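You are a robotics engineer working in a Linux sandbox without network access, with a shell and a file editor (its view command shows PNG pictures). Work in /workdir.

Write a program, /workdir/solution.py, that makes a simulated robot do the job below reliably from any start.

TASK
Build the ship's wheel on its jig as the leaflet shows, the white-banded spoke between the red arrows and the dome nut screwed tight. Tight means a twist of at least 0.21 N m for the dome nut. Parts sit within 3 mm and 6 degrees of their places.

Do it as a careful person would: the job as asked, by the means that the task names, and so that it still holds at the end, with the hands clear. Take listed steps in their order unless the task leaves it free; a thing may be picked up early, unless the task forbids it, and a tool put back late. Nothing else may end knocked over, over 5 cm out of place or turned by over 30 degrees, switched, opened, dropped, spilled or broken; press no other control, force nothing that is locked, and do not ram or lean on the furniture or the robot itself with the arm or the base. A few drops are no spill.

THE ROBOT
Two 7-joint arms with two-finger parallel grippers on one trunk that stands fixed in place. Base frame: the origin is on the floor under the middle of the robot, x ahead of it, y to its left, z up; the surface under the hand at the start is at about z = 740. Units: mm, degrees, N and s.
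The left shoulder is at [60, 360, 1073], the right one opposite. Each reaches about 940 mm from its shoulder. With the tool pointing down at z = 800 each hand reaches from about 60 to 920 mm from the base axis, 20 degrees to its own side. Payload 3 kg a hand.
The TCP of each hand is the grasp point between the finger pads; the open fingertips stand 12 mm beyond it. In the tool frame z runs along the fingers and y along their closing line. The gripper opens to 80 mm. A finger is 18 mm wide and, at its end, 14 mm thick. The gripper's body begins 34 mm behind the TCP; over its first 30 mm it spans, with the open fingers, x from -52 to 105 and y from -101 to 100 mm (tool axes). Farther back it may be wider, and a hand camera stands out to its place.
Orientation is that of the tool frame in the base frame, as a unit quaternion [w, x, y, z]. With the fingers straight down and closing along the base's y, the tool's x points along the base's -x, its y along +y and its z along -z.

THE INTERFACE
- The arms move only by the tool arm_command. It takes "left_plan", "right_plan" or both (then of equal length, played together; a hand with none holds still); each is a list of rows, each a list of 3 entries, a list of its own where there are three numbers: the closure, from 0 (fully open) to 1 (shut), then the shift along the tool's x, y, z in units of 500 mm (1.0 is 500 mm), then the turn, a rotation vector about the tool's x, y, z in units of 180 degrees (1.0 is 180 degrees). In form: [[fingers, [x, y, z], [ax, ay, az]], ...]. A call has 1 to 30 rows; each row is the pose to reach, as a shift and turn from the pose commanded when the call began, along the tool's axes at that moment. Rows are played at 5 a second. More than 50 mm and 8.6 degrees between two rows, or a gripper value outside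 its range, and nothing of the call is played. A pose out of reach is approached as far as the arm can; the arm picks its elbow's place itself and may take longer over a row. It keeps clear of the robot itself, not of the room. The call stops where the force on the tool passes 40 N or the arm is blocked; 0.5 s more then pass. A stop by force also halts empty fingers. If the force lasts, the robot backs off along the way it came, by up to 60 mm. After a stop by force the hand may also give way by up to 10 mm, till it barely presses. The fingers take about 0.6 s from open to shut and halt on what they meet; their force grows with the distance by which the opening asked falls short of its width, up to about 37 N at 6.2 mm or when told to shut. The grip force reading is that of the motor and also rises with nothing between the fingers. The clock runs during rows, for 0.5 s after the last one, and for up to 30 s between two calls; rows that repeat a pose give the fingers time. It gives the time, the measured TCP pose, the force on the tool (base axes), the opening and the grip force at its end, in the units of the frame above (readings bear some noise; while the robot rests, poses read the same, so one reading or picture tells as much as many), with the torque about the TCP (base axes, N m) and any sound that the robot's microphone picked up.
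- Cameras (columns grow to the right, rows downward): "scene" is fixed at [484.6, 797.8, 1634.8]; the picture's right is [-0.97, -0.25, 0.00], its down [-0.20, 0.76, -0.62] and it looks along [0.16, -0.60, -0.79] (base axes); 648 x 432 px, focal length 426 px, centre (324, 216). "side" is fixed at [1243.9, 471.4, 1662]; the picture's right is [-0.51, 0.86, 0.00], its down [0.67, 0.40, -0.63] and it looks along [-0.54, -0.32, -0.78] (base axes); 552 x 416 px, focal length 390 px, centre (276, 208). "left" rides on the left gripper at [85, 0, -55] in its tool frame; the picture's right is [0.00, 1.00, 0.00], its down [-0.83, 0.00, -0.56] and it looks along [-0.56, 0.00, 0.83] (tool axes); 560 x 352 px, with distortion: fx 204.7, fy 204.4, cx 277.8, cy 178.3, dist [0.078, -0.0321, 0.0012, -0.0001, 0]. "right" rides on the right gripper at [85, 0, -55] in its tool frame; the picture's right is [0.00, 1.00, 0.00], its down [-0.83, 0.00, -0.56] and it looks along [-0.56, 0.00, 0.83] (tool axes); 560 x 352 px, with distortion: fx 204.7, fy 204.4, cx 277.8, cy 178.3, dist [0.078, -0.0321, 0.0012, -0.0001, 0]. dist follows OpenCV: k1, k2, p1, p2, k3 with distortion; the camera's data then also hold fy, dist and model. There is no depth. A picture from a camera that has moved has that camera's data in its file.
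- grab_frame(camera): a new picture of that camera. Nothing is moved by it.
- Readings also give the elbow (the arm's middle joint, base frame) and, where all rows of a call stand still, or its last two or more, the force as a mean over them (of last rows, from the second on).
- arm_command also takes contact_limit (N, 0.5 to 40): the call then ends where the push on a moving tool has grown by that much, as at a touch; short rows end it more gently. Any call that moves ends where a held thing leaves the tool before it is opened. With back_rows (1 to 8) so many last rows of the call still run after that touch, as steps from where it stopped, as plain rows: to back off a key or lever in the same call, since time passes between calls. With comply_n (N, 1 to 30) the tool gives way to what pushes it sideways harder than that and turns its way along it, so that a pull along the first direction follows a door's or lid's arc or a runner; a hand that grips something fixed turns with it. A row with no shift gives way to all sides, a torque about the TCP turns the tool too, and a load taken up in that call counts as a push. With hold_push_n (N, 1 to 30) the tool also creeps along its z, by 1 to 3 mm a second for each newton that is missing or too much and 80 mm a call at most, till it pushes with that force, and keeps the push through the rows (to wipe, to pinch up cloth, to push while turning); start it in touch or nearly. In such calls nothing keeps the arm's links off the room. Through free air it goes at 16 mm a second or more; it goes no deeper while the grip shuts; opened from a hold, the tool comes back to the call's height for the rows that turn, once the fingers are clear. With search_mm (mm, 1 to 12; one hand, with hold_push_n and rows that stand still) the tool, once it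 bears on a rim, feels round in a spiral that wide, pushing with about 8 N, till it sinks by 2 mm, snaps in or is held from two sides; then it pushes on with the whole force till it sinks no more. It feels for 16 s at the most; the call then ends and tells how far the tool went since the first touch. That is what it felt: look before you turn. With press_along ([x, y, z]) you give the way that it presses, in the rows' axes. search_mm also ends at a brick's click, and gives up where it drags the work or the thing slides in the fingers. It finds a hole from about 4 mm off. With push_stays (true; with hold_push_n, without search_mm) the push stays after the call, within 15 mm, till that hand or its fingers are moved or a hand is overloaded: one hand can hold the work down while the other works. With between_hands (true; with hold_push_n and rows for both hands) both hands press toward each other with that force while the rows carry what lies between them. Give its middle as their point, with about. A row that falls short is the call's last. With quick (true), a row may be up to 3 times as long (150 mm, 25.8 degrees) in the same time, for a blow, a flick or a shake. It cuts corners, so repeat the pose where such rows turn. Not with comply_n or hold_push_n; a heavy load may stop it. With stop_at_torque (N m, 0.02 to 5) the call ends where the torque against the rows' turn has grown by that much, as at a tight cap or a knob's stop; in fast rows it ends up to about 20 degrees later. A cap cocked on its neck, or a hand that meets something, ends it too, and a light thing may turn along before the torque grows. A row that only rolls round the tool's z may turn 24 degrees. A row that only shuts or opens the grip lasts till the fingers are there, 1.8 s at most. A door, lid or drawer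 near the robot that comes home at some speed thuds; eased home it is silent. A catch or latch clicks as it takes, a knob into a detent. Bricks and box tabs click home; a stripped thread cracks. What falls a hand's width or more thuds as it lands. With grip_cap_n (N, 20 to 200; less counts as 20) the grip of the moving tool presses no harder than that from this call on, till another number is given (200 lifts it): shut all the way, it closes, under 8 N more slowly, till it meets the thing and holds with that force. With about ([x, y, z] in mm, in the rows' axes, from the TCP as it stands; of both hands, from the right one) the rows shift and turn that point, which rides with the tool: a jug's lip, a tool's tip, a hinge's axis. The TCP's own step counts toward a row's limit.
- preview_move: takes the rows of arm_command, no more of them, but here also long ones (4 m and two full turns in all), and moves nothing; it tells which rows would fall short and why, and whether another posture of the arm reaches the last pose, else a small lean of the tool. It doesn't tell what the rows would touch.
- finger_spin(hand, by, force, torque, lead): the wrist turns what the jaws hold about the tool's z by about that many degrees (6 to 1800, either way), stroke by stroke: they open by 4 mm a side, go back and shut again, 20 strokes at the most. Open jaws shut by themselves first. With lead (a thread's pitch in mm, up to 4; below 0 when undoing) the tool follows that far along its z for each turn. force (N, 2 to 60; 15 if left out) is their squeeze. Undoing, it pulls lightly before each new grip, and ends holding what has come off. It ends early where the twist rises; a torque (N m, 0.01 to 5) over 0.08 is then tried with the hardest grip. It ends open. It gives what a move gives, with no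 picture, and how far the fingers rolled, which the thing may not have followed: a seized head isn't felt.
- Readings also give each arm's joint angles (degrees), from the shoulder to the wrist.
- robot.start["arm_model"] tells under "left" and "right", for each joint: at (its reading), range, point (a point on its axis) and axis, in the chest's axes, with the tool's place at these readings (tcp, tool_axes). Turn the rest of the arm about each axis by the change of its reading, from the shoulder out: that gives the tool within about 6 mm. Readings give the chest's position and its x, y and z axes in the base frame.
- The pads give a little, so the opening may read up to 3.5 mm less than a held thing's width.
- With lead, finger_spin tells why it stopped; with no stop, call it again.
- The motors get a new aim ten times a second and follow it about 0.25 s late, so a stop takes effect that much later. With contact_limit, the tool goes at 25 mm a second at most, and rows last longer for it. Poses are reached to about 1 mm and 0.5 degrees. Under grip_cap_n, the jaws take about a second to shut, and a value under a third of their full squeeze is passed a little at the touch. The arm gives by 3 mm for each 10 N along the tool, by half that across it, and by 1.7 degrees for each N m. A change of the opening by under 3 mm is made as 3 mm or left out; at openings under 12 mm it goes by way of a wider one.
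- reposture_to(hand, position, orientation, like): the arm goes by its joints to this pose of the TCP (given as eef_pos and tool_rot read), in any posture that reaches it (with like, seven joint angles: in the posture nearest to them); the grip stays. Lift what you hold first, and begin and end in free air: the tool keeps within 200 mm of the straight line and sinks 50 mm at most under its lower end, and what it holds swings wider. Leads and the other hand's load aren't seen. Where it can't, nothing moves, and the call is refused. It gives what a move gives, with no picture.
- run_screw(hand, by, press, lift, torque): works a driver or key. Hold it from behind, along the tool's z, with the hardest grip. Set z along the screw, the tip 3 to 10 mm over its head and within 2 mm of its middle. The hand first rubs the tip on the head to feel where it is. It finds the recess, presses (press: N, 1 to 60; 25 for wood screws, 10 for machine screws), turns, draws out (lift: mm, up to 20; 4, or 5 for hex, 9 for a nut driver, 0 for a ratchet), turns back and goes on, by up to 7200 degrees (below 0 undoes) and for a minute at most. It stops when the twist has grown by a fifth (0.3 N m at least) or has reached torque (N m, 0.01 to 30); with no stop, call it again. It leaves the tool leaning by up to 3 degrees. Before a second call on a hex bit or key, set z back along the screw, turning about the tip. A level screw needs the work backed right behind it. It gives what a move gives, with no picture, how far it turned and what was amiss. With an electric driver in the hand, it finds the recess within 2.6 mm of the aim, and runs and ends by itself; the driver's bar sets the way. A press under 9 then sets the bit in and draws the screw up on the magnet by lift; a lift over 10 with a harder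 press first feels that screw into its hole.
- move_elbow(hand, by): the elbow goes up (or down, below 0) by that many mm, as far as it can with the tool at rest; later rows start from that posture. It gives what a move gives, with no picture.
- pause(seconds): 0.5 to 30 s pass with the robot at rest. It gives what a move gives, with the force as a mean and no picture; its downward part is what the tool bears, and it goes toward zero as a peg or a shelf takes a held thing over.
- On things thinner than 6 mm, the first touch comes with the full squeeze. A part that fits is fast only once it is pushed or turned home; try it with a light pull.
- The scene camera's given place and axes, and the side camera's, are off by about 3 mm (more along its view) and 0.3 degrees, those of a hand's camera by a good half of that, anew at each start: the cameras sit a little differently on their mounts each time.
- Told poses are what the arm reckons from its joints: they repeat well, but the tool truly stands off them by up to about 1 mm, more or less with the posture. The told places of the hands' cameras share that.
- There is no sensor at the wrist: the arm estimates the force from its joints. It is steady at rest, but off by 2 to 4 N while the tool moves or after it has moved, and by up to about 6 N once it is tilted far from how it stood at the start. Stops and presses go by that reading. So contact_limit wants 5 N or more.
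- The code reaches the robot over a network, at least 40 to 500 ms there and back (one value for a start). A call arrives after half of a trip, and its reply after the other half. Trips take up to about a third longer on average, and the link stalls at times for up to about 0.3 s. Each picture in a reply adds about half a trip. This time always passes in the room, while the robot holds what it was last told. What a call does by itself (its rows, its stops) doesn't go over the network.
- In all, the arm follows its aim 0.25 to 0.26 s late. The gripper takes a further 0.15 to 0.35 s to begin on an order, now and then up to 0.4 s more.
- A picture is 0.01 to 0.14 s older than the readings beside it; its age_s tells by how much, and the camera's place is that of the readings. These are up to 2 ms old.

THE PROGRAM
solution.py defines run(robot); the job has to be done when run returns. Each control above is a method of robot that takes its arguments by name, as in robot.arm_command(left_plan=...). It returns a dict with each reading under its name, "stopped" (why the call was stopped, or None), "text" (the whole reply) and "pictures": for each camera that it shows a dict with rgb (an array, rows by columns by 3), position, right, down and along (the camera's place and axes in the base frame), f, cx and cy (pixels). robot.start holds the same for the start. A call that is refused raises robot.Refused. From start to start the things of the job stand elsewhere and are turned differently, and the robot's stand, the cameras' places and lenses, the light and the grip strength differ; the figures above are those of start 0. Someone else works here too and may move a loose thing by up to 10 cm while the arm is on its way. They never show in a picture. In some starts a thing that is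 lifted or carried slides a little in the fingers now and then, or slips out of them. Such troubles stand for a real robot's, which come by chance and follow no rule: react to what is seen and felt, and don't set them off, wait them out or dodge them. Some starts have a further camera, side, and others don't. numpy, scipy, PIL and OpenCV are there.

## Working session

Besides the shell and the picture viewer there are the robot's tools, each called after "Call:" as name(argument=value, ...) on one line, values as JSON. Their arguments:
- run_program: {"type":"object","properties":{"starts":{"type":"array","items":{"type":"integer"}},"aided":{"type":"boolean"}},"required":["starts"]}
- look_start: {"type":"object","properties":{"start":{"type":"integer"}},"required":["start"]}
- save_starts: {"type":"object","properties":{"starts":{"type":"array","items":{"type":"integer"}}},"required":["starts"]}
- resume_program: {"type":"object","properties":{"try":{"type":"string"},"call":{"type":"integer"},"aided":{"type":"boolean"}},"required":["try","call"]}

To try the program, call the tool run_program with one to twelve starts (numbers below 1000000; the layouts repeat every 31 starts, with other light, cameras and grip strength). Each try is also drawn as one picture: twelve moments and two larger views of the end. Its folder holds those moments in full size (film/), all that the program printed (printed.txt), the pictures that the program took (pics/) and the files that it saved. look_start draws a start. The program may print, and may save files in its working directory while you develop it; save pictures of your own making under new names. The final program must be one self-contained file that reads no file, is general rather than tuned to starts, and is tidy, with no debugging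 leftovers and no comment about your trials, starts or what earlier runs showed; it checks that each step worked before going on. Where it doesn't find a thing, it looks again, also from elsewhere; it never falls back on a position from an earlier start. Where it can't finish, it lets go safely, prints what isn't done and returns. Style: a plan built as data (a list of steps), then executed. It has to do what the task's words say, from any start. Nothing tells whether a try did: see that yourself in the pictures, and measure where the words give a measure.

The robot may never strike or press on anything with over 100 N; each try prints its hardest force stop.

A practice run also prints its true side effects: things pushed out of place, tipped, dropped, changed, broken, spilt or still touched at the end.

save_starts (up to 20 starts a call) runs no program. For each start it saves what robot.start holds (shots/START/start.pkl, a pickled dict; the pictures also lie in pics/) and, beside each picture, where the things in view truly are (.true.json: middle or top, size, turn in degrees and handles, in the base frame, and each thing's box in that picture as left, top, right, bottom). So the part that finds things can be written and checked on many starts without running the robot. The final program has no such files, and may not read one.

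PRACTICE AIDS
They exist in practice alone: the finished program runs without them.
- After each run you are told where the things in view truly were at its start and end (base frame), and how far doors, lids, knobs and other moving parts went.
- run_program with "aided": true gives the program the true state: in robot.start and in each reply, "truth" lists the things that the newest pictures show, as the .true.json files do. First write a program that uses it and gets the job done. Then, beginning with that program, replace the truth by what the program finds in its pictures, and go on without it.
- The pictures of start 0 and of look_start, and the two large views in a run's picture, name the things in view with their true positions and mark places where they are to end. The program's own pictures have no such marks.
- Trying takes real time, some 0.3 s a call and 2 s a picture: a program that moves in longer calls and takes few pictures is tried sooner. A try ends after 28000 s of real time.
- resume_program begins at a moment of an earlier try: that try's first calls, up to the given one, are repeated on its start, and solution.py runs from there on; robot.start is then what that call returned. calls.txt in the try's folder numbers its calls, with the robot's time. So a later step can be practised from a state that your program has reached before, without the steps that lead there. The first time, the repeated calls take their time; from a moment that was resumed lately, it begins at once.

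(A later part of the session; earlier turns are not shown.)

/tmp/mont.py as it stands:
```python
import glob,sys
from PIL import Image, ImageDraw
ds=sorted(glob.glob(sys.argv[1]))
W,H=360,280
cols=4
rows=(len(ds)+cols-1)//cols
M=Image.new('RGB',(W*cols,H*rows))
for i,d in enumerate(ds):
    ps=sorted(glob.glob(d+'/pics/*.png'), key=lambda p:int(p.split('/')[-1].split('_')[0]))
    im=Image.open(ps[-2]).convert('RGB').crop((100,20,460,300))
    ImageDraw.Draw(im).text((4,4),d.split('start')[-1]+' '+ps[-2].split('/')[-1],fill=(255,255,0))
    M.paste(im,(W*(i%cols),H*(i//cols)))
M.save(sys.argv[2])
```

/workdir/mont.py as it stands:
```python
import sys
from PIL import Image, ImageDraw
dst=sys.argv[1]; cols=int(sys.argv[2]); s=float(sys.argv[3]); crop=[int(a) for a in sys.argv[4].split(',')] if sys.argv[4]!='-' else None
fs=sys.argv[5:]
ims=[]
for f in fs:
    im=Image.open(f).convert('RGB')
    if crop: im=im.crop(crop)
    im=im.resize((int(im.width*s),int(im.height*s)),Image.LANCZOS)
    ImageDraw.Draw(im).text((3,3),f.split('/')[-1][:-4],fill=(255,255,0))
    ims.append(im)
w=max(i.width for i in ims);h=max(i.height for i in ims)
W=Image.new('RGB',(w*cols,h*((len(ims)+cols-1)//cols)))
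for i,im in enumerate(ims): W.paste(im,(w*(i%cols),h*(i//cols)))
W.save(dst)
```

```bash
cd /workdir; sed -n 1,520p solution.py
```

```text
"""Build the ship's wheel on its jig in the order of the leaflet.

Every part is found and measured with the hand cameras by fitting a model of its edges to the
pictures. It is measured again in the fingers, lowered into its seat under a force limit, and
checked in a new picture before the next step begins.
"""
import math
from collections import Counter
from dataclasses import dataclass
from functools import lru_cache
from itertools import product

import cv2
import numpy as np
from scipy.ndimage import maximum_filter1d
from scipy.optimize import linear_sum_assignment
from scipy.spatial.transform import Rotation


# ---------------------------------------------------------------------------------------------
# Poses (4 x 4 matrices; mm and degrees)

def frame(place=(0, 0, 0), yaw=0.0, pitch=0.0, roll=0.0):
    pose = np.eye(4)
    pose[:3, :3] = Rotation.from_euler("ZYX", [yaw, pitch, roll], degrees=True).as_matrix()
    pose[:3, 3] = place
    return pose


def inverse(pose):
    back = np.eye(4)
    back[:3, :3] = pose[:3, :3].T
    back[:3, 3] = -pose[:3, :3].T @ pose[:3, 3]
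    return back


def carry(pose, points):
    return np.asarray(points, float) @ pose[:3, :3].T + pose[:3, 3]


def from_twist(twist):
    """A pose from three shifts and a rotation vector."""
    pose = np.eye(4)
    pose[:3, :3] = cv2.Rodrigues(np.radians(np.asarray(twist[3:], float)))[0]
    pose[:3, 3] = twist[:3]
    return pose


def to_twist(pose):
    return np.r_[pose[:3, 3], Rotation.from_matrix(pose[:3, :3]).as_rotvec(degrees=True)]


def shifted(pose, by):
    """The pose, shifted along the base's axes."""
    return frame(by) @ pose


def heading(way):
    return math.degrees(math.atan2(way[1], way[0]))


def yaw_of(pose):
    return heading(pose[:2, 0])


def tilt_of(pose):
    return math.degrees(math.acos(np.clip(pose[2, 2], -1, 1)))


def wrap(angle, period=360.0):
    return (angle + period / 2) % period - period / 2


def unit(vectors):
    vectors = np.asarray(vectors, float)
    return vectors / np.maximum(np.linalg.norm(vectors, axis=-1, keepdims=True), 1e-9)


def apart(a, b):
    """The level distance between two poses."""
    return float(np.linalg.norm(a[:2, 3] - b[:2, 3]))


def levelled(pose, share=1.0):
    """The pose with that share of its tilt taken away."""
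    axis = unit(np.cross(pose[:3, 2], (0, 0, 1)))
    return frame(pose[:3, 3]) @ from_twist((0, 0, 0, *axis * tilt_of(pose) * share)) @ shifted(pose, -pose[:3, 3])


# ---------------------------------------------------------------------------------------------
# Shapes: each body is a loft, an array (ring, corner, xyz) of anticlockwise rings

def prism(outline, low, high):
    return np.array([[(x, y, z) for x, y in outline] for z in (low, high)], float)


def rectangle(x0, x1, y0, y1):
    return [(x0, y0), (x1, y0), (x1, y1), (x0, y1)]


def lathe(profile, sides):
    """A turned body about z from (height, radius) pairs."""
    a = np.arange(sides) * 2 * np.pi / sides
    return np.array([np.c_[r * np.cos(a), r * np.sin(a), np.full(sides, h)] for h, r in profile])


def along_x(loft):
    return loft[..., [2, 0, 1]]


def ring_of(loft, count, first=0.0):
    return [carry(frame(yaw=first + 360 * k / count), loft) for k in range(count)]


def sections(loft):
    return [loft[k:k + 2] for k in range(len(loft) - 1)]


def face_normals(loft):
    after = np.roll(loft, -1, axis=1)
    side = unit(np.cross(after[1:] - loft[:-1], loft[1:] - after[:-1]))
    return side, unit(np.cross(loft[-1], after[-1]).sum(0))


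def loft_edges(loft):
    """Rows of start, end and the normals of the two faces that meet there."""
    side, cap = face_normals(loft)
    caps = np.broadcast_to(cap, (1,) + loft.shape[1:])
    rings = np.stack([loft, np.roll(loft, -1, axis=1), np.r_[-caps, side], np.r_[side, caps]], 2)
    ribs = np.stack([loft[:-1], loft[1:], np.roll(side, 1, axis=1), side], 2)
    return np.r_[rings.reshape(-1, 4, 3), ribs.reshape(-1, 4, 3)]


class Shape:
    """Points along the edges of a thing, and convex solids that tell what it hides."""

    def __init__(self, lofts, solids, spacing=1.5, counts=None):
        edges = np.concatenate([loft_edges(loft) for loft in lofts])
        length = np.linalg.norm(edges[:, 1] - edges[:, 0], axis=1)
        self.counts = np.maximum(np.round(length / spacing), 1).astype(int) if counts is None else counts
        index = np.repeat(np.arange(len(edges)), self.counts)
        share = np.concatenate([(np.arange(n) + 0.5) / n for n in self.counts])
        start, end, self.normal_a, self.normal_b = edges[index].transpose(1, 0, 2)
        self.points = start + (end - start) * share[:, None]
        self.tangents = unit(end - start)
        self.lengths = (length / self.counts)[index]
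        self.creased = (self.normal_a * self.normal_b).sum(1) < math.cos(math.radians(50))
        self.solids = solids
        planes = []
        for solid in solids:
            side, cap = face_normals(solid)
            normals = np.r_[side.reshape(-1, 3), [cap, -cap]]
            through = np.r_[solid[:-1].reshape(-1, 3), solid[[-1, 0], 0]]
            planes.append(np.c_[normals, (normals * through).sum(1)])
        self.first_plane = np.cumsum([0] + [len(p) for p in planes[:-1]])
        self.planes = np.concatenate(planes)
        self.lows, self.highs = (np.array([end(solid, axis=(0, 1)) for solid in solids]) for end in (np.min, np.max))
        corners = np.concatenate([solid.reshape(-1, 3) for solid in solids])
        self.middle = (corners.min(0) + corners.max(0)) / 2
        self.radius = np.linalg.norm(corners - self.middle, axis=1).max()

    def distance(self, points):
        """About how far the nearest of the points (own axes) lies outside the solids."""
        points = points[np.linalg.norm(points - self.middle, axis=1) < self.radius + 20]
        from_planes = np.maximum.reduceat(points @ self.planes[:, :3].T - self.planes[:, 3], self.first_plane, axis=1)
        from_boxes = np.maximum(self.lows - points[:, None], points[:, None] - self.highs).max(2)
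        return float(np.maximum(from_planes, from_boxes).min(initial=20))

    def hides(self, eye, points, margin=-0.25):
        """Which of the points (own axes) lie behind or in the solids, grown by the margin."""
        rays = points - eye
        nearest = np.clip(rays @ (self.middle - eye) / (rays * rays).sum(1), 0, 1)
        hidden = np.linalg.norm(eye + rays * nearest[:, None] - self.middle, axis=1) < self.radius + 3
        if hidden.any():
            slope = rays[hidden] @ self.planes[:, :3].T
            slope[np.abs(slope) < 1e-9] = 1e-9
            cut = (self.planes[:, 3] + margin - self.planes[:, :3] @ eye) / slope
            enter = np.maximum.reduceat(np.where(slope < 0, cut, 0.0), self.first_plane, axis=1)
            leave = np.minimum.reduceat(np.where(slope > 0, cut, 1.0), self.first_plane, axis=1)
            hidden[hidden] = (np.maximum(enter, 0) < np.minimum(leave, 1)).any(1)
        return hidden


# ---------------------------------------------------------------------------------------------
# The parts of the kit and the robot's fingers

TABLE_HEIGHT = 740.0
JIG_THICKNESS = 12.0
JIG_RADIUS = 157.4
STUD_HEIGHT = 52.0
THREAD_PITCH = 1.5
RIM_RADIUS = 119.6
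WHEEL_RADIUS = 195.0
LEAFLET_LEAN = math.tan(math.radians(30))
PIXEL_MIDDLE = 0.5


def jig_shape():
    pegs = []
    for y in (12.0, -12.0):
        peg = np.r_[prism(rectangle(135, 146.7, y - 5, y + 5), 0, 12.2),
                    prism(rectangle(137.3, 144.4, y - 2.7, y + 2.7), 0, 15)[1:]]
        pegs += ring_of(peg, 8)
    marks = [prism(outline, 0, 0.05) for outline in (
        rectangle(50.3, 100, -5.8, 5.8),
        [(142.3, 22.5), (155, 42), (129.6, 42)], [(142.3, -22.5), (129.6, -42), (155, -42)])]
    post = [prism(rectangle(-6.5, 6.5, -6.5, 6.5), 0, 17.7), lathe([(17.7, 4.7), (STUD_HEIGHT, 4.7)], 16)]
    disc = lathe([(-JIG_THICKNESS, JIG_RADIUS), (0, JIG_RADIUS)], 96)
    return Shape(pegs + marks + post + [disc], pegs + post + [disc[:, ::4]])


def hub_shape():
    spread = math.radians(13.1)
    wedge = [(17.9, 0)] + [(41.8 * math.cos(a), 41.8 * math.sin(a)) for a in np.linspace(-spread, spread, 4)]
    wedges = ring_of(prism(wedge, 4, 15.8), 8, 22.5)
    disc, boss = lathe([(0, 42.2), (4, 42.2)], 48), lathe([(4, 13.65), (35.2, 13.65)], 24)
    return Shape(wedges + [disc, boss, hub_bore()], wedges + [disc[:, ::2], boss])


def hub_bore():
    return prism(rectangle(-6.9, 6.9, -6.9, 6.9), 35.2, 35.25)


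def spoke_block():
    half = [(-14.9, -10.8), (-4.7, -10.8), (-4.7, -5.2), (4.7, -5.2), (4.7, -10.8), (14.9, -10.8)]
    return prism(half + [(-x, -y) for x, y in half], -10.7, 10.7)


def spoke_shape(banded):
    """x runs from the tenon to the handle; the origin is the middle of the notched block."""
    boxes = [prism(rectangle(*box), -10.7, 10.7)
             for box in ((-14.9, -4.7, -10.8, 10.8), (-4.7, 4.7, -5.2, 5.2), (4.7, 14.9, -10.8, 10.8))]
    tenon = prism([(-103.9, -4), (-99.9, -5.8), (-73.6, -5.8), (-73.6, 5.8), (-99.9, 5.8), (-103.9, 4)], -5.8, 5.2)
    shaft = [(-73.6, 5.8), (-70.3, 7), (-67.1, 5.4), (-60.8, 5.45), (-46.7, 7.5), (-38.6, 8),
             (-24.7, 5.8), (-21, 8), (-18.1, 6), (-14.9, 6.2)]
    if banded:
        shaft[4:6] = (-52, 6.7), (-51.9, 9.8), (-30.6, 9.8), (-30.5, 6.7)
    handle = [(14.9, 6), (30.1, 6), (33.1, 8.5), (35.6, 6.4), (49.3, 8.4), (59.9, 9.8), (69, 8.3),
              (73.2, 4.6), (75, 0.8)]
    turned = [along_x(lathe(profile, 24)) for profile in (shaft, handle)]
    return Shape([spoke_block(), tenon] + turned, boxes + [tenon] + [s for t in turned for s in sections(t[:, ::3])])


def segment_shape():
    """x points away from the wheel's middle."""
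    half, gap = math.radians(22.5), 11.7
    radial, across = np.array([math.cos(half), math.sin(half)]), np.array([math.sin(half), -math.cos(half)])

    def arc(radius):
        end = half - math.asin(gap / radius)
        return [(radius * math.cos(a) - RIM_RADIUS, radius * math.sin(a)) for a in np.linspace(-end, end, 9)]

    outer, inner = arc(RIM_RADIUS + 12.85), arc(RIM_RADIUS - 12.85)
    tenon = [tuple(radial * (RIM_RADIUS + r) + across * off - (RIM_RADIUS, 0))
             for r, off in ((3.7, gap), (3.7, 6.6), (-3.7, 6.6), (-3.7, gap))]
    mirrored = [(x, -y) for x, y in tenon[::-1]]
    pieces = [[inner[k], outer[k], outer[k + 2], inner[k + 2]] for k in range(0, 8, 2)] + [tenon, mirrored]
    return Shape([prism(outer + tenon + inner[::-1] + mirrored, -9.7, 9.7)], [prism(p, -9.7, 9.7) for p in pieces])


def cap_shape():
    body = lathe([(0, 43.2), (1.7, 43.2), (5, 18.4), (22.3, 18.3)], 48)
    return Shape([body, lathe([(22.3, 5.4), (22.35, 5.4)], 16)], sections(body[:, ::2]))


def nut_shape():
    hexagon = ring_of(lathe([(0, 16), (13.6, 16)], 6), 1, 30)[0]
    dome = lathe([(13.6, 12.5)] + [(14.5 + 12.2 * math.sin(a), 12.5 * math.cos(a))
                                   for a in np.radians([0, 17, 34, 51, 68, 85])], 24)
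    return Shape([hexagon, dome], [hexagon, dome[:, ::2]])


def leaflet_shape():
    """The board and the stand behind it; the origin is the middle of its foot, x points back."""
    outlines = [[(x, 0), (x + 19, 0), (x + 19, (x + 19) / LEAFLET_LEAN), (x, x / LEAFLET_LEAN + 1)]
                for x in range(0, 152, 19)]
    slices = [carry(frame(roll=90), prism(outline, -212, 212)) for outline in outlines]
    return Shape(slices, slices, spacing=100)


def leaflet_marks():
    """Points on the leaflet's lower pictures and on the blank paper between them."""
    pictures = [(y + 15 * dy, up + 15 * dup) for dy, dup in product((-1, 0, 1), repeat=2)
                for y, up in ((150, 40), (25, 52), (-125, 50), (150, 130), (50, 130), (-50, 130), (-150, 125))]
    paper = [(y, up) for up in (22, 40, 58, 76) for y in (206, 92, 82, -35, -50, -70, -86, -165, -180, -200)]
    paper += [(y, up) for up in (115, 135, 155) for y in (205, 194, 106, 94, 6, -6, -94, -206)]
    return [carry(frame(pitch=30), [(0, y, up) for y, up in points]) for points in (pictures, paper)]


def finger_shape(opening):
    """Both fingers and the front of the gripper's body, in the tool's axes."""
    y = opening / 2
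    pad = prism(rectangle(-9, 9, y, y + 14), -12, 12)
    shank = np.array([[(u, v, z) for u, v in rectangle(-w, w, y + near, y + far)]
                      for z, w, near, far in ((-45, 11, 3, 28), (-10, 9, 3, 15))], float)
    bodies = ring_of(pad, 2) + ring_of(shank, 2) + [prism(rectangle(-30, 22, -100, 100), -90, -45)]
    return Shape(bodies, bodies, spacing=20)


def gripper_points(opening):
    """Points on the fingers, the gripper's body, its camera and the wrist, in the tool's axes."""
    fingers = [(x, side * (opening / 2 + share * thickness), z)
               for side in (-1, 1) for x in (-9, -3, 3, 9) for share in (0, 0.5, 1)
               for z, thickness in ((12, 14), (6, 14), (0, 14), (-7, 15), (-15, 17), (-24, 21))]
    section = [(x, -34) for x in np.linspace(-20, 20, 7)] + [(-30, -50), (-25, -42), (25, -42), (30, -50)]
    body = [(x, y, z) for x, z in section for y in np.linspace(-101, 101, 31)]
    fittings = [(x, y, z) for x, z in ((-54, -44), (-42, -44), (75, -58), (84, -51), (92, -46), (101, -58), (110, -70))
                for y in (-18, -9, 0, 9, 18)]
    wrist = lathe([(z, 60) for z in (-120, -180, -240)], 8).reshape(-1, 3)
    return np.r_[fingers, body, fittings, wrist]


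@dataclass(frozen=True, eq=False)
class Hold:
    """A place at which a part can be taken, however it lies."""
    pose: np.ndarray   # the fingers close along its y
    width: float
    depths: tuple      # by which the fingertips may pass it
    cost: float = 0.0
    pitches: tuple = tuple(range(0, 360, 15))


@dataclass(frozen=True, eq=False)
class Kind:
    name: str
    shape: Shape
    stuff: str      # "wood" or "brass"
    rest: float     # height of its origin over what it lies on
    period: float   # it fits the same after this turn about its z; 0 if it fits at any turn
    width: float    # between the fingers, when it is taken to its seat
    ledge: float    # height, from its origin, of what then lies under the fingertips
    aims: list      # poses at which the fingers then take it, closing along y
    stages: list    # heights over its seat: it is lined up at the first of a pair and lowered to the second
    nudges: tuple   # (x, y, turn) by which the aim is varied where it does not go in at once
    holds: list
    lies: list      # (pitch, roll) with which it may come to lie after a fall
    twins: list     # changes of its pose that its colour alone does not tell


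def turns(first, step, last=360):
    return [frame(yaw=turn) for turn in range(first, last, step)]


def on_rim(angle):
    return frame(yaw=angle) @ frame((RIM_RADIUS, 0, 0))


def along_rim(angle):
    return inverse(on_rim(0)) @ on_rim(angle)


def spoke_kind(name, banded):
    holds = [Hold(frame(roll=roll), 21.5, (8, 4, 0, -3)) for roll in (0, 90)]
    holds += [Hold(frame((-88, 0, 0), roll=roll), 11.3, (7, 3), 16) for roll in (0, 90)]
    holds += [Hold(frame((x, 0, 0), roll=roll), width, (8, 5.5, 3), cost) for roll in range(0, 180, 10)
              for x, width, cost in ((-41, 19.6 if banded else 15.8, 5), (59, 19.6, 12))]
    diagonals = tuple(pitch for pitch in range(0, 360, 5) if 30 <= pitch % 90 <= 60)
    holds += [Hold(frame(yaw=90), 29.8, (-10.5 if banded else -9,), 10, diagonals)]
    twins = [end @ frame(roll=roll) for end in (np.eye(4), frame((-29, 0, 0), 180)) for roll in range(0, 180, 30)]
    nudges = tuple((-0.3, -0.37 * turn, turn) for turn in (0, 0, 0.6, -0.6, 1.2, -1.2))
    return Kind(name, spoke_shape(banded), "wood", 11, 360, 21.6, -11, turns(0, 180), [(15, -0.5)], nudges,
                holds, [(0, 0)], twins)


def segment_kind():
    aims = [along_rim(angle) @ turn for angle in (0, 6, -6) for turn in turns(90, 180)]
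    holds = [Hold(along_rim(angle) @ frame(yaw=90, roll=roll), 25.7 + abs(roll) / 5, (7, 3, -1),
                  abs(angle) / 2 + abs(roll)) for angle in (0, 6, -6, 12, -12) for roll in (0, 8, -8, 15, -15)]
    holds += [Hold(along_rim(angle) @ frame(roll=90), 19.4, (8, 3, -2), abs(angle) / 2) for angle in (0, 10, -10)]
    twins = [end @ frame(pitch=pitch) for end in (np.eye(4), frame((-3, 0, 0), 180)) for pitch in (0, 25, -25)]
    wider = ((0, 1.4, 0), (0, -1.4, 0), (0, 0, 1.2), (0, 0, -1.2))
    return Kind("segment", segment_shape(), "wood", 10, 360, 25.7, -10, aims, [(25, -0.5)],
                NUDGES[:6] + wider, holds, [(0, 0), (90, 0), (-90, 0)], twins)


def round_holds(height, width, depths):
    return [Hold(frame((0, 0, height)) @ turn, width, depths) for turn in turns(0, 30, 180)]


def nut_kind():
    holds = [Hold(frame((0, 0, 7), turn), 27.7, (8, 4, 1)) for turn in (30, 90, 150)]
    holds += [Hold(frame((0, 0, 7), turn), 32, (8, 5.5, 3), 8) for turn in (0, 60, 120)]
    holds += [Hold(frame((0, 0, 17), turn), 24.4, (2.8, 1.5), 20, (180,)) for turn in range(0, 180, 15)]
    holds += [Hold(frame((0, 0, 13.3), roll=90), 26.7, (8, 4, 1), 12)]
    return Kind("dome nut", nut_shape(), "brass", 0, 0, 27.7, 0, turns(30, 60), [(17, 8.5)], NUDGES[:6],
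                holds, [(0, 0), (45, 0), (90, 0), (125, 0)], turns(0, 20, 60))


NUDGES = ((0, 0, 0), (0, 0, 0), (-0.7, 0, 0), (0.7, 0, 0), (0, 0.7, 0), (0, -0.7, 0),
          (-0.8, 0.8, 0), (0.8, -0.8, 0), (-0.8, -0.8, 0), (0.8, 0.8, 0))

JIG = jig_shape()
LEAFLET = leaflet_shape()
SPOKE, KING = SPOKES = spoke_kind("spoke", False), spoke_kind("white-banded spoke", True)
SEGMENT = segment_kind()
HUB = Kind("hub", hub_shape(), "brass", 0, 90, 27.3, 15.8, turns(0, 30), [(56, 24), (21, -0.5)], NUDGES,
           round_holds(27, 27.3, (7, 3, -1)), [(0, 0), (30, 0)], turns(0, 15, 45))
CAP = Kind("cap", cap_shape(), "brass", 0, 0, 36.8, 5, turns(0, 30), [(40, -0.5)], NUDGES,
           round_holds(14, 36.8, (6, 2, -2)), [(0, 0), (30, 0)], [np.eye(4)])
NUT = nut_kind()

# Fine details that tell a pose from a look-alike, with the turn between the two: the hub's slots
# repeat every 45 degrees but its square bore only every 90, and a spoke is notched on two sides only
DETAILS = {HUB: (Shape([hub_bore()], [hub_bore()], spacing=0.8), frame(yaw=45)),
           **dict.fromkeys(SPOKES, (Shape([spoke_block()], SPOKE.shape.solids, spacing=0.8), frame(roll=90)))}


@dataclass(eq=False)
class Part:
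    kind: Kind
    pose: np.ndarray

    @property
    def shape(self):
        return self.kind.shape


# ---------------------------------------------------------------------------------------------
# Pictures and the fitting of shapes to them

# A fit narrows its search for edges by these steps, in pixels
ROUGH, FULL, FINE = (4, 2.5, 1.5, 0.9), (4, 3, 2, 1.3, 0.9, 0.7), (1.3, 0.9, 0.7)


class Body:
    """A pose to be measured. `sigma` tells how well it is known beforehand, along and about its
    own axes; zero keeps that part of it fixed."""

    def __init__(self, pose, sigma=(0,) * 6, shape=None):
        self.prior = np.array(pose, float)
        self.sigma = np.array(sigma, float)
        self.twist = np.zeros(6)
        self.shape = shape

    @property
    def pose(self):
        return self.prior @ from_twist(self.twist)


class View:
    """A picture. The camera stands at the told pose, then the arm's error, then its mount's."""

    def __init__(self, picture, mount=None, table=None):
        self.rgb = picture["rgb"].astype(np.float32)
        self.size = np.array(self.rgb.shape[1::-1])
        self.smooth = cv2.GaussianBlur(self.rgb, (0, 0), 0.6)
        self.focal = np.array([picture["f"], picture.get("fy", picture["f"])])
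        self.centre = np.array([picture["cx"], picture["cy"]]) - PIXEL_MIDDLE
        self.dist = np.array(picture.get("dist", np.zeros(5)), float)
        told = frame(picture["position"])
        axes = np.array([picture["right"], picture["down"], picture["along"]], float).T
        told[:3, :3] = Rotation.from_matrix(axes).as_matrix()
        self.told = Body(told)
        self.mount = mount or Body(np.eye(4))
        self.blockers = []
        logs = np.log(self.smooth + 4)
        self.tint = logs[..., :2] - logs[..., 1:]
        self.table = table_tint([self]) if table is None else table

    @property
    def pose(self):
        return self.told.pose @ self.mount.pose

    def lens(self, points):
        """Pixels of points in the camera's axes; those behind it or far aside land outside."""
        depth = np.maximum(points[..., 2], 1e-3)
        x, y = points[..., 0] / depth, points[..., 1] / depth
        k1, k2, p1, p2, k3 = self.dist
        r = np.minimum(x * x + y * y, 2.9)
        gain = 1 + r * (k1 + r * (k2 + r * k3))
        bent = np.stack([x * gain + 2 * p1 * x * y + p2 * (r + 2 * x * x),
                         y * gain + p1 * (r + 2 * y * y) + 2 * p2 * x * y], -1)
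        return np.where((x * x + y * y < 9)[..., None], bent * self.focal + self.centre, -1e3)

    def pixels(self, points):
        return self.lens(carry(inverse(self.pose), points))

    def inside(self, pixels, margin=2):
        return ((pixels > margin) & (pixels < self.size - 1 - margin)).all(-1)

    def shows(self, points, others=()):
        """Which points lie in the picture with nothing known in front of them."""
        shown, camera = self.inside(self.pixels(points)), self.pose[:3, 3]
        for other in self.blockers + list(others):
            to_other = inverse(other.pose)
            eye = carry(to_other, camera)
            margin = 1.5 if other in self.blockers else -0.25
            shown[shown] = ~other.shape.hides(eye, carry(to_other, points[shown]), margin)
        return shown


def sample(image, pixels):
    """Bilinear values of an image at an array (rows, columns, 2) of pixels."""
    pixels = pixels.astype(np.float32)
    return cv2.remap(image, pixels[..., 0], pixels[..., 1], cv2.INTER_LINEAR, borderMode=cv2.BORDER_REPLICATE)


def visible_edges(view, body, others):
    """Indices of the body's edge points that the view shows."""
    shape, pose = body.shape, body.pose
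    own_eye = carry(inverse(pose), view.pose[:3, 3])
    sight = unit(own_eye - shape.points)
    a, b = (shape.normal_a * sight).sum(1), (shape.normal_b * sight).sum(1)
    index = np.flatnonzero((a * b < 0) | (shape.creased & (a > 0) & (b > 0)))
    index = index[view.inside(view.pixels(carry(pose, shape.points[index])), 4)]
    index = index[~shape.hides(own_eye, shape.points[index])]
    return index[view.shows(carry(pose, shape.points[index]), [other for other in others if other is not body])]


class Trace:
    """The edges that a picture shows across the visible edge points of a body."""

    STEP = 0.5

    def __init__(self, view, body, others, reach):
        self.view, self.body = view, body
        self.index = visible_edges(view, body, others)
        shape = body.shape
        self.points = shape.points[self.index]
        self.origin = self.project()
```

```bash
cd /workdir; python3 /tmp/mont.py 'runs/059_*' v/end059.png; cat runs/059_start695/printed.txt; grep -n -i -E "force|stopp" runs/059_start695/calls.txt | grep -v contact_limit | cut -c1-260 | head -20; head -c 1200 runs/059_start695/calls.txt
```

```text
seat the white-banded spoke at 0 degrees: the white-banded spoke is no longer where it was
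seat the segment at 247.5 degrees: the segment does not go in
1 0.2 s grab_frame
2 2.1 s reposture_to
3 3.9 s reposture_to
4 4.1 s grab_frame
5 6.3 s reposture_to
6 6.5 s grab_frame
7 9.8 s reposture_to
8 10.0 s grab_frame
9 13.2 s reposture_to
10 13.4 s grab_frame
11 16.1 s reposture_to
12 16.4 s grab_frame
13 19.3 s reposture_to
14 19.5 s grab_frame
15 22.9 s reposture_to
16 24.0 s arm_command
17 24.2 s grab_frame
18 26.2 s reposture_to
19 26.4 s grab_frame
20 28.5 s reposture_to
21 31.8 s reposture_to
22 32.1 s grab_frame
23 35.2 s reposture_to
24 35.5 s grab_frame
25 38.6 s reposture_to
26 38.8 s grab_frame
27 41.5 s reposture_to
28 41.8 s grab_frame
29 47.4 s reposture_to
30 47.6 s grab_frame
31 49.4 s reposture_to
32 49.7 s grab_frame
33 53.9 s reposture_to
34 54.1 s grab_frame
35 57.4 s reposture_to
36 57.6 s grab_frame
37 66.6 s reposture_to
38 70.0 s reposture_to
39 71.1 s arm_command
40 71.3 s grab_frame
41 73.5 s arm_command
42 74.8 s arm_command
43 77.2 s arm_command
44 78.8 s arm_command
45 82.2 s arm_command
46 82.4 s grab_frame
47 84.0 s arm_command
48 89.9 s arm_command
49 90.1 s grab_frame
50 91.6 s arm_command
51 96.0 s arm_command
52 98.1 s arm_command
53 99.4 s arm_command
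54 101.1 s arm_command
55 102.3 s arm_command
56 1
```

View /workdir/v/end059.png

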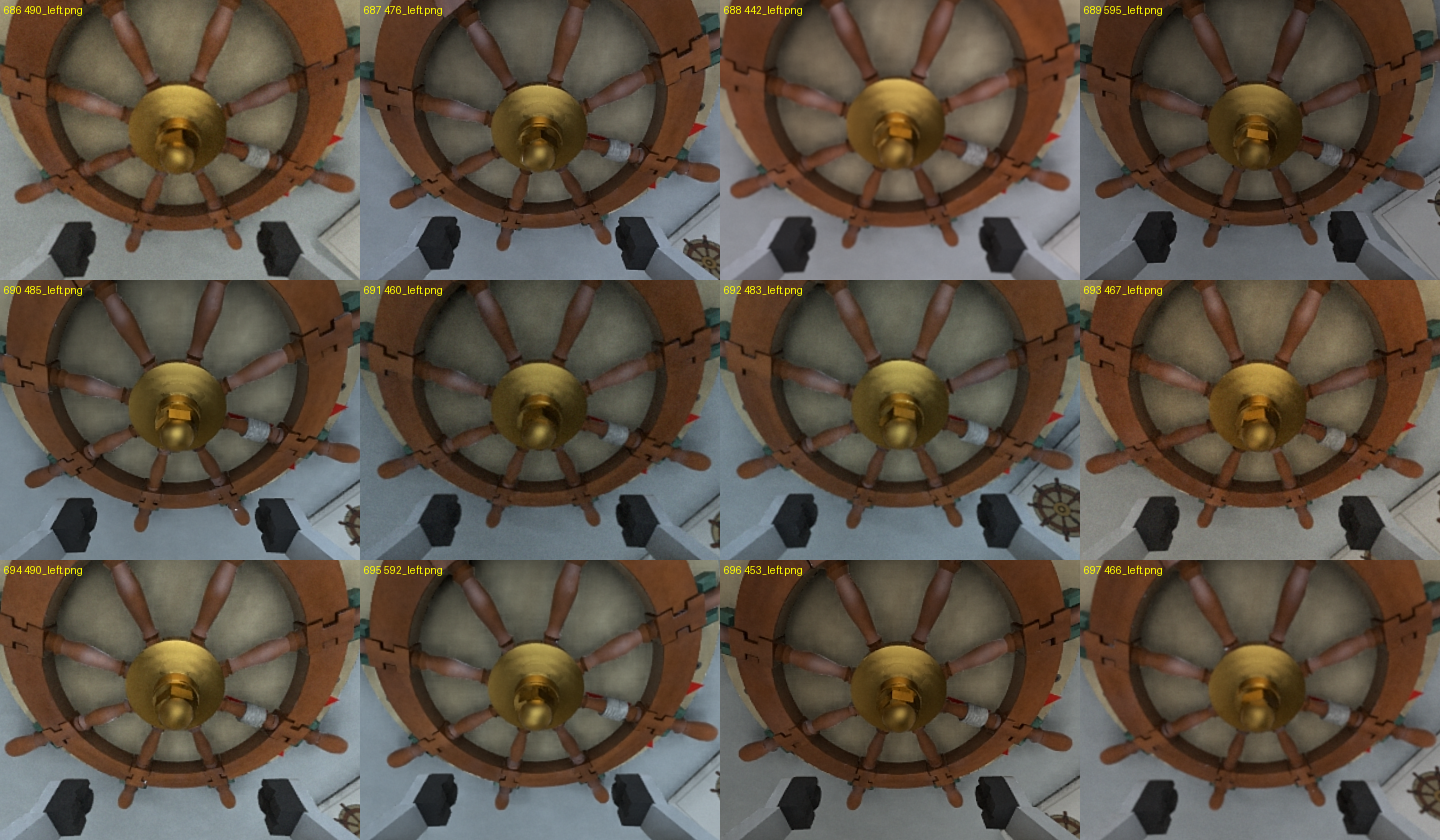

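View /workdir/runs/059_start695/film.png

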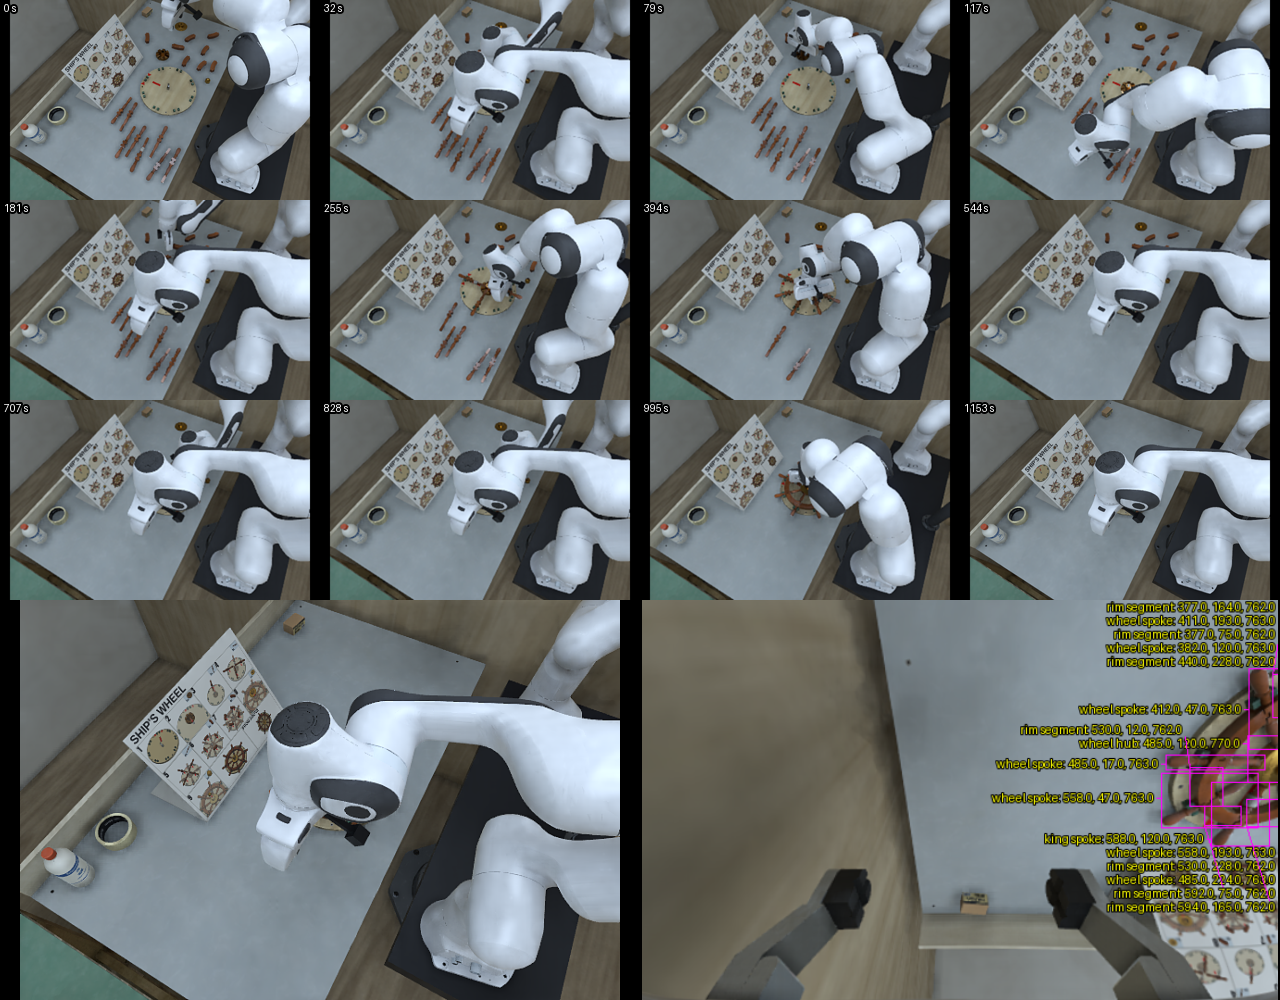

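```bash
cd /workdir; sed -n '300,540p' runs/059_start695/calls.txt | awk '{printf "%s:%s:%s ", $1,$2,substr($4,1,4)} END{print ""}' | cut -c1-6000; grep -v -E "^[0-9]+ [0-9.]+ s [a-z_]+$" runs/059_start695/calls.txt | head; ls runs/059_start695/pics | grep png | tail -60 | tr '\n' ' '
```

```text
300:577.9:repo 301:579.2:arm_ 302:579.4:grab 303:581.5:arm_ 304:582.8:arm_ 305:585.1:arm_ 306:586.9:arm_ 307:590.7:arm_ 308:590.9:grab 309:592.5:arm_ 310:597.4:arm_ 311:599.1:arm_ 312:600.4:arm_ 313:602.3:arm_ 314:603.4:arm_ 315:603.7:grab 316:605.6:arm_ 317:608.5:repo 318:611.3:repo 319:612.6:arm_ 320:612.8:grab 321:615.1:arm_ 322:616.5:arm_ 323:618.8:arm_ 324:620.7:arm_ 325:625.5:arm_ 326:625.8:grab 327:627.3:arm_ 328:632.2:arm_ 329:633.7:arm_ 330:635.1:arm_ 331:636.9:arm_ 332:638.0:arm_ 333:638.2:grab 334:640.1:arm_ 335:642.6:repo 336:645.2:repo 337:646.6:arm_ 338:646.8:grab 339:649.1:arm_ 340:650.4:arm_ 341:652.7:arm_ 342:654.5:arm_ 343:660.0:arm_ 344:660.3:grab 345:661.9:arm_ 346:666.9:arm_ 347:668.4:arm_ 348:669.7:arm_ 349:671.6:arm_ 350:672.8:arm_ 351:673.0:grab 352:674.9:arm_ 353:678.2:repo 354:679.9:arm_ 355:680.1:grab 356:682.2:arm_ 357:683.5:arm_ 358:685.9:arm_ 359:687.5:arm_ 360:692.1:arm_ 361:692.5:grab 362:694.0:arm_ 363:696.5:arm_ 364:697.7:arm_ 365:697.9:grab 366:699.5:arm_ 367:702.0:arm_ 368:703.2:arm_ 369:703.4:grab 370:705.0:arm_ 371:707.1:arm_ 372:708.2:arm_ 373:708.5:grab 374:710.0:arm_ 375:712.4:arm_ 376:713.6:arm_ 377:713.8:grab 378:715.4:arm_ 379:717.8:arm_ 380:718.9:arm_ 381:719.2:grab 382:720.7:arm_ 383:723.1:arm_ 384:724.3:arm_ 385:724.5:grab 386:726.0:arm_ 387:727.8:arm_ 388:729.0:arm_ 389:729.3:grab 390:730.8:arm_ 391:733.0:arm_ 392:734.2:arm_ 393:734.4:grab 394:735.9:arm_ 395:738.5:arm_ 396:739.8:arm_ 397:740.0:grab 398:741.5:arm_ 399:743.9:arm_ 400:745.1:arm_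 401:746.4:arm_ 402:748.9:arm_ 403:752.1:arm_ 404:753.6:arm_ 405:754.9:arm_ 406:757.2:arm_ 407:758.7:arm_ 408:764.4:repo 409:764.6:grab 410:768.5:repo 411:768.7:grab 412:772.7:repo 413:772.9:grab 414:778.6:repo 415:779.9:arm_ 416:780.1:grab 417:782.5:arm_ 418:783.8:arm_ 419:786.1:arm_ 420:787.9:arm_ 421:790.0:arm_ 422:790.2:grab 423:791.8:arm_ 424:794.2:arm_ 425:795.4:arm_ 426:795.6:grab 427:797.2:arm_ 428:799.5:arm_ 429:800.6:arm_ 430:800.8:grab 431:802.4:arm_ 432:804.8:arm_ 433:806.0:arm_ 434:806.2:grab 435:807.7:arm_ 436:810.2:arm_ 437:811.4:arm_ 438:811.7:grab 439:813.3:arm_ 440:815.6:arm_ 441:816.8:arm_ 442:817.0:grab 443:818.5:arm_ 444:820.9:arm_ 445:822.0:arm_ 446:822.2:grab 447:823.8:arm_ 448:826.1:arm_ 449:827.3:arm_ 450:827.5:grab 451:829.1:arm_ 452:834.1:arm_ 453:835.8:arm_ 454:837.1:arm_ 455:839.3:arm_ 456:840.4:arm_ 457:840.6:grab 458:842.5:arm_ 459:844.8:repo 460:846.2:arm_ 461:846.4:grab 462:848.6:arm_ 463:850.0:arm_ 464:852.3:arm_ 465:854.1:arm_ 466:858.8:arm_ 467:859.1:grab 468:860.6:arm_ 469:865.5:arm_ 470:867.1:arm_ 471:868.4:arm_ 472:870.6:arm_ 473:871.7:arm_ 474:872.0:grab 475:873.8:arm_ 476:876.7:repo 477:879.6:repo 478:879.8:grab 479:883.7:repo 480:884.0:grab 481:887.9:repo 482:888.1:grab 483:895.0:repo 484:897.6:repo 485:898.9:arm_ 486:899.1:grab 487:901.2:arm_ 488:902.6:arm_ 489:904.9:arm_ 490:906.6:arm_ 491:912.3:arm_ 492:912.5:grab 493:914.0:arm_ 494:920.7:arm_ 495:922.0:arm_ 496:924.0:arm_ 497:925.3:arm_ 498:927.2:arm_ 499:928.4:arm_ 500:928.6:grab 501:930.2:arm_ 502:933.0:repo 503:935.9:repo 504:937.3:arm_ 505:937.5:grab 506:939.6:arm_ 507:941.1:arm_ 508:943.4:arm_ 509:945.2:arm_ 510:948.5:arm_ 511:948.8:grab 512:950.2:arm_ 513:952.4:arm_ 514:994.6:fing 515:996.2:arm_ 516:997.5:arm_ 517:999.4:arm_ 518:1000.5:arm_ 519:1000.8:grab 520:1005.8:repo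 521:1007.0:arm_ 522:1007.2:grab 523:1009.2:arm_ 524:1010.5:arm_ 525:1012.9:arm_ 526:1077.1:fing 527:1113.9:fing 528:1126.0:fing 529:1127.4:arm_ 530:1129.6:arm_ 531:1130.7:arm_ 532:1130.9:grab 533:1137.4:repo 534:1137.6:grab 535:1141.5:repo 536:1141.7:grab 537:1145.6:repo 538:1145.8:grab 539:1152.5:repo 
284_left.png 289_right.png 296_right.png 303_right.png 308_left.png 315_left.png 322_left.png 328_right.png 334_right.png 342_right.png 346_right.png 352_right.png 359_right.png 365_left.png 371_left.png 379_left.png 384_right.png 390_right.png 398_right.png 402_right.png 408_right.png 412_right.png 416_right.png 421_right.png 425_right.png 429_right.png 433_right.png 437_right.png 441_right.png 445_right.png 458_right.png 460_right.png 462_right.png 465_right.png 472_right.png 476_right.png 480_right.png 484_right.png 488_right.png 492_right.png 496_right.png 500_right.png 508_right.png 512_right.png 518_right.png 526_right.png 530_left.png 532_left.png 534_left.png 538_right.png 544_right.png 553_right.png 558_left.png 564_left.png 573_left.png 576_left.png 587_left.png 590_left.png 592_left.png 594_left.png 
```

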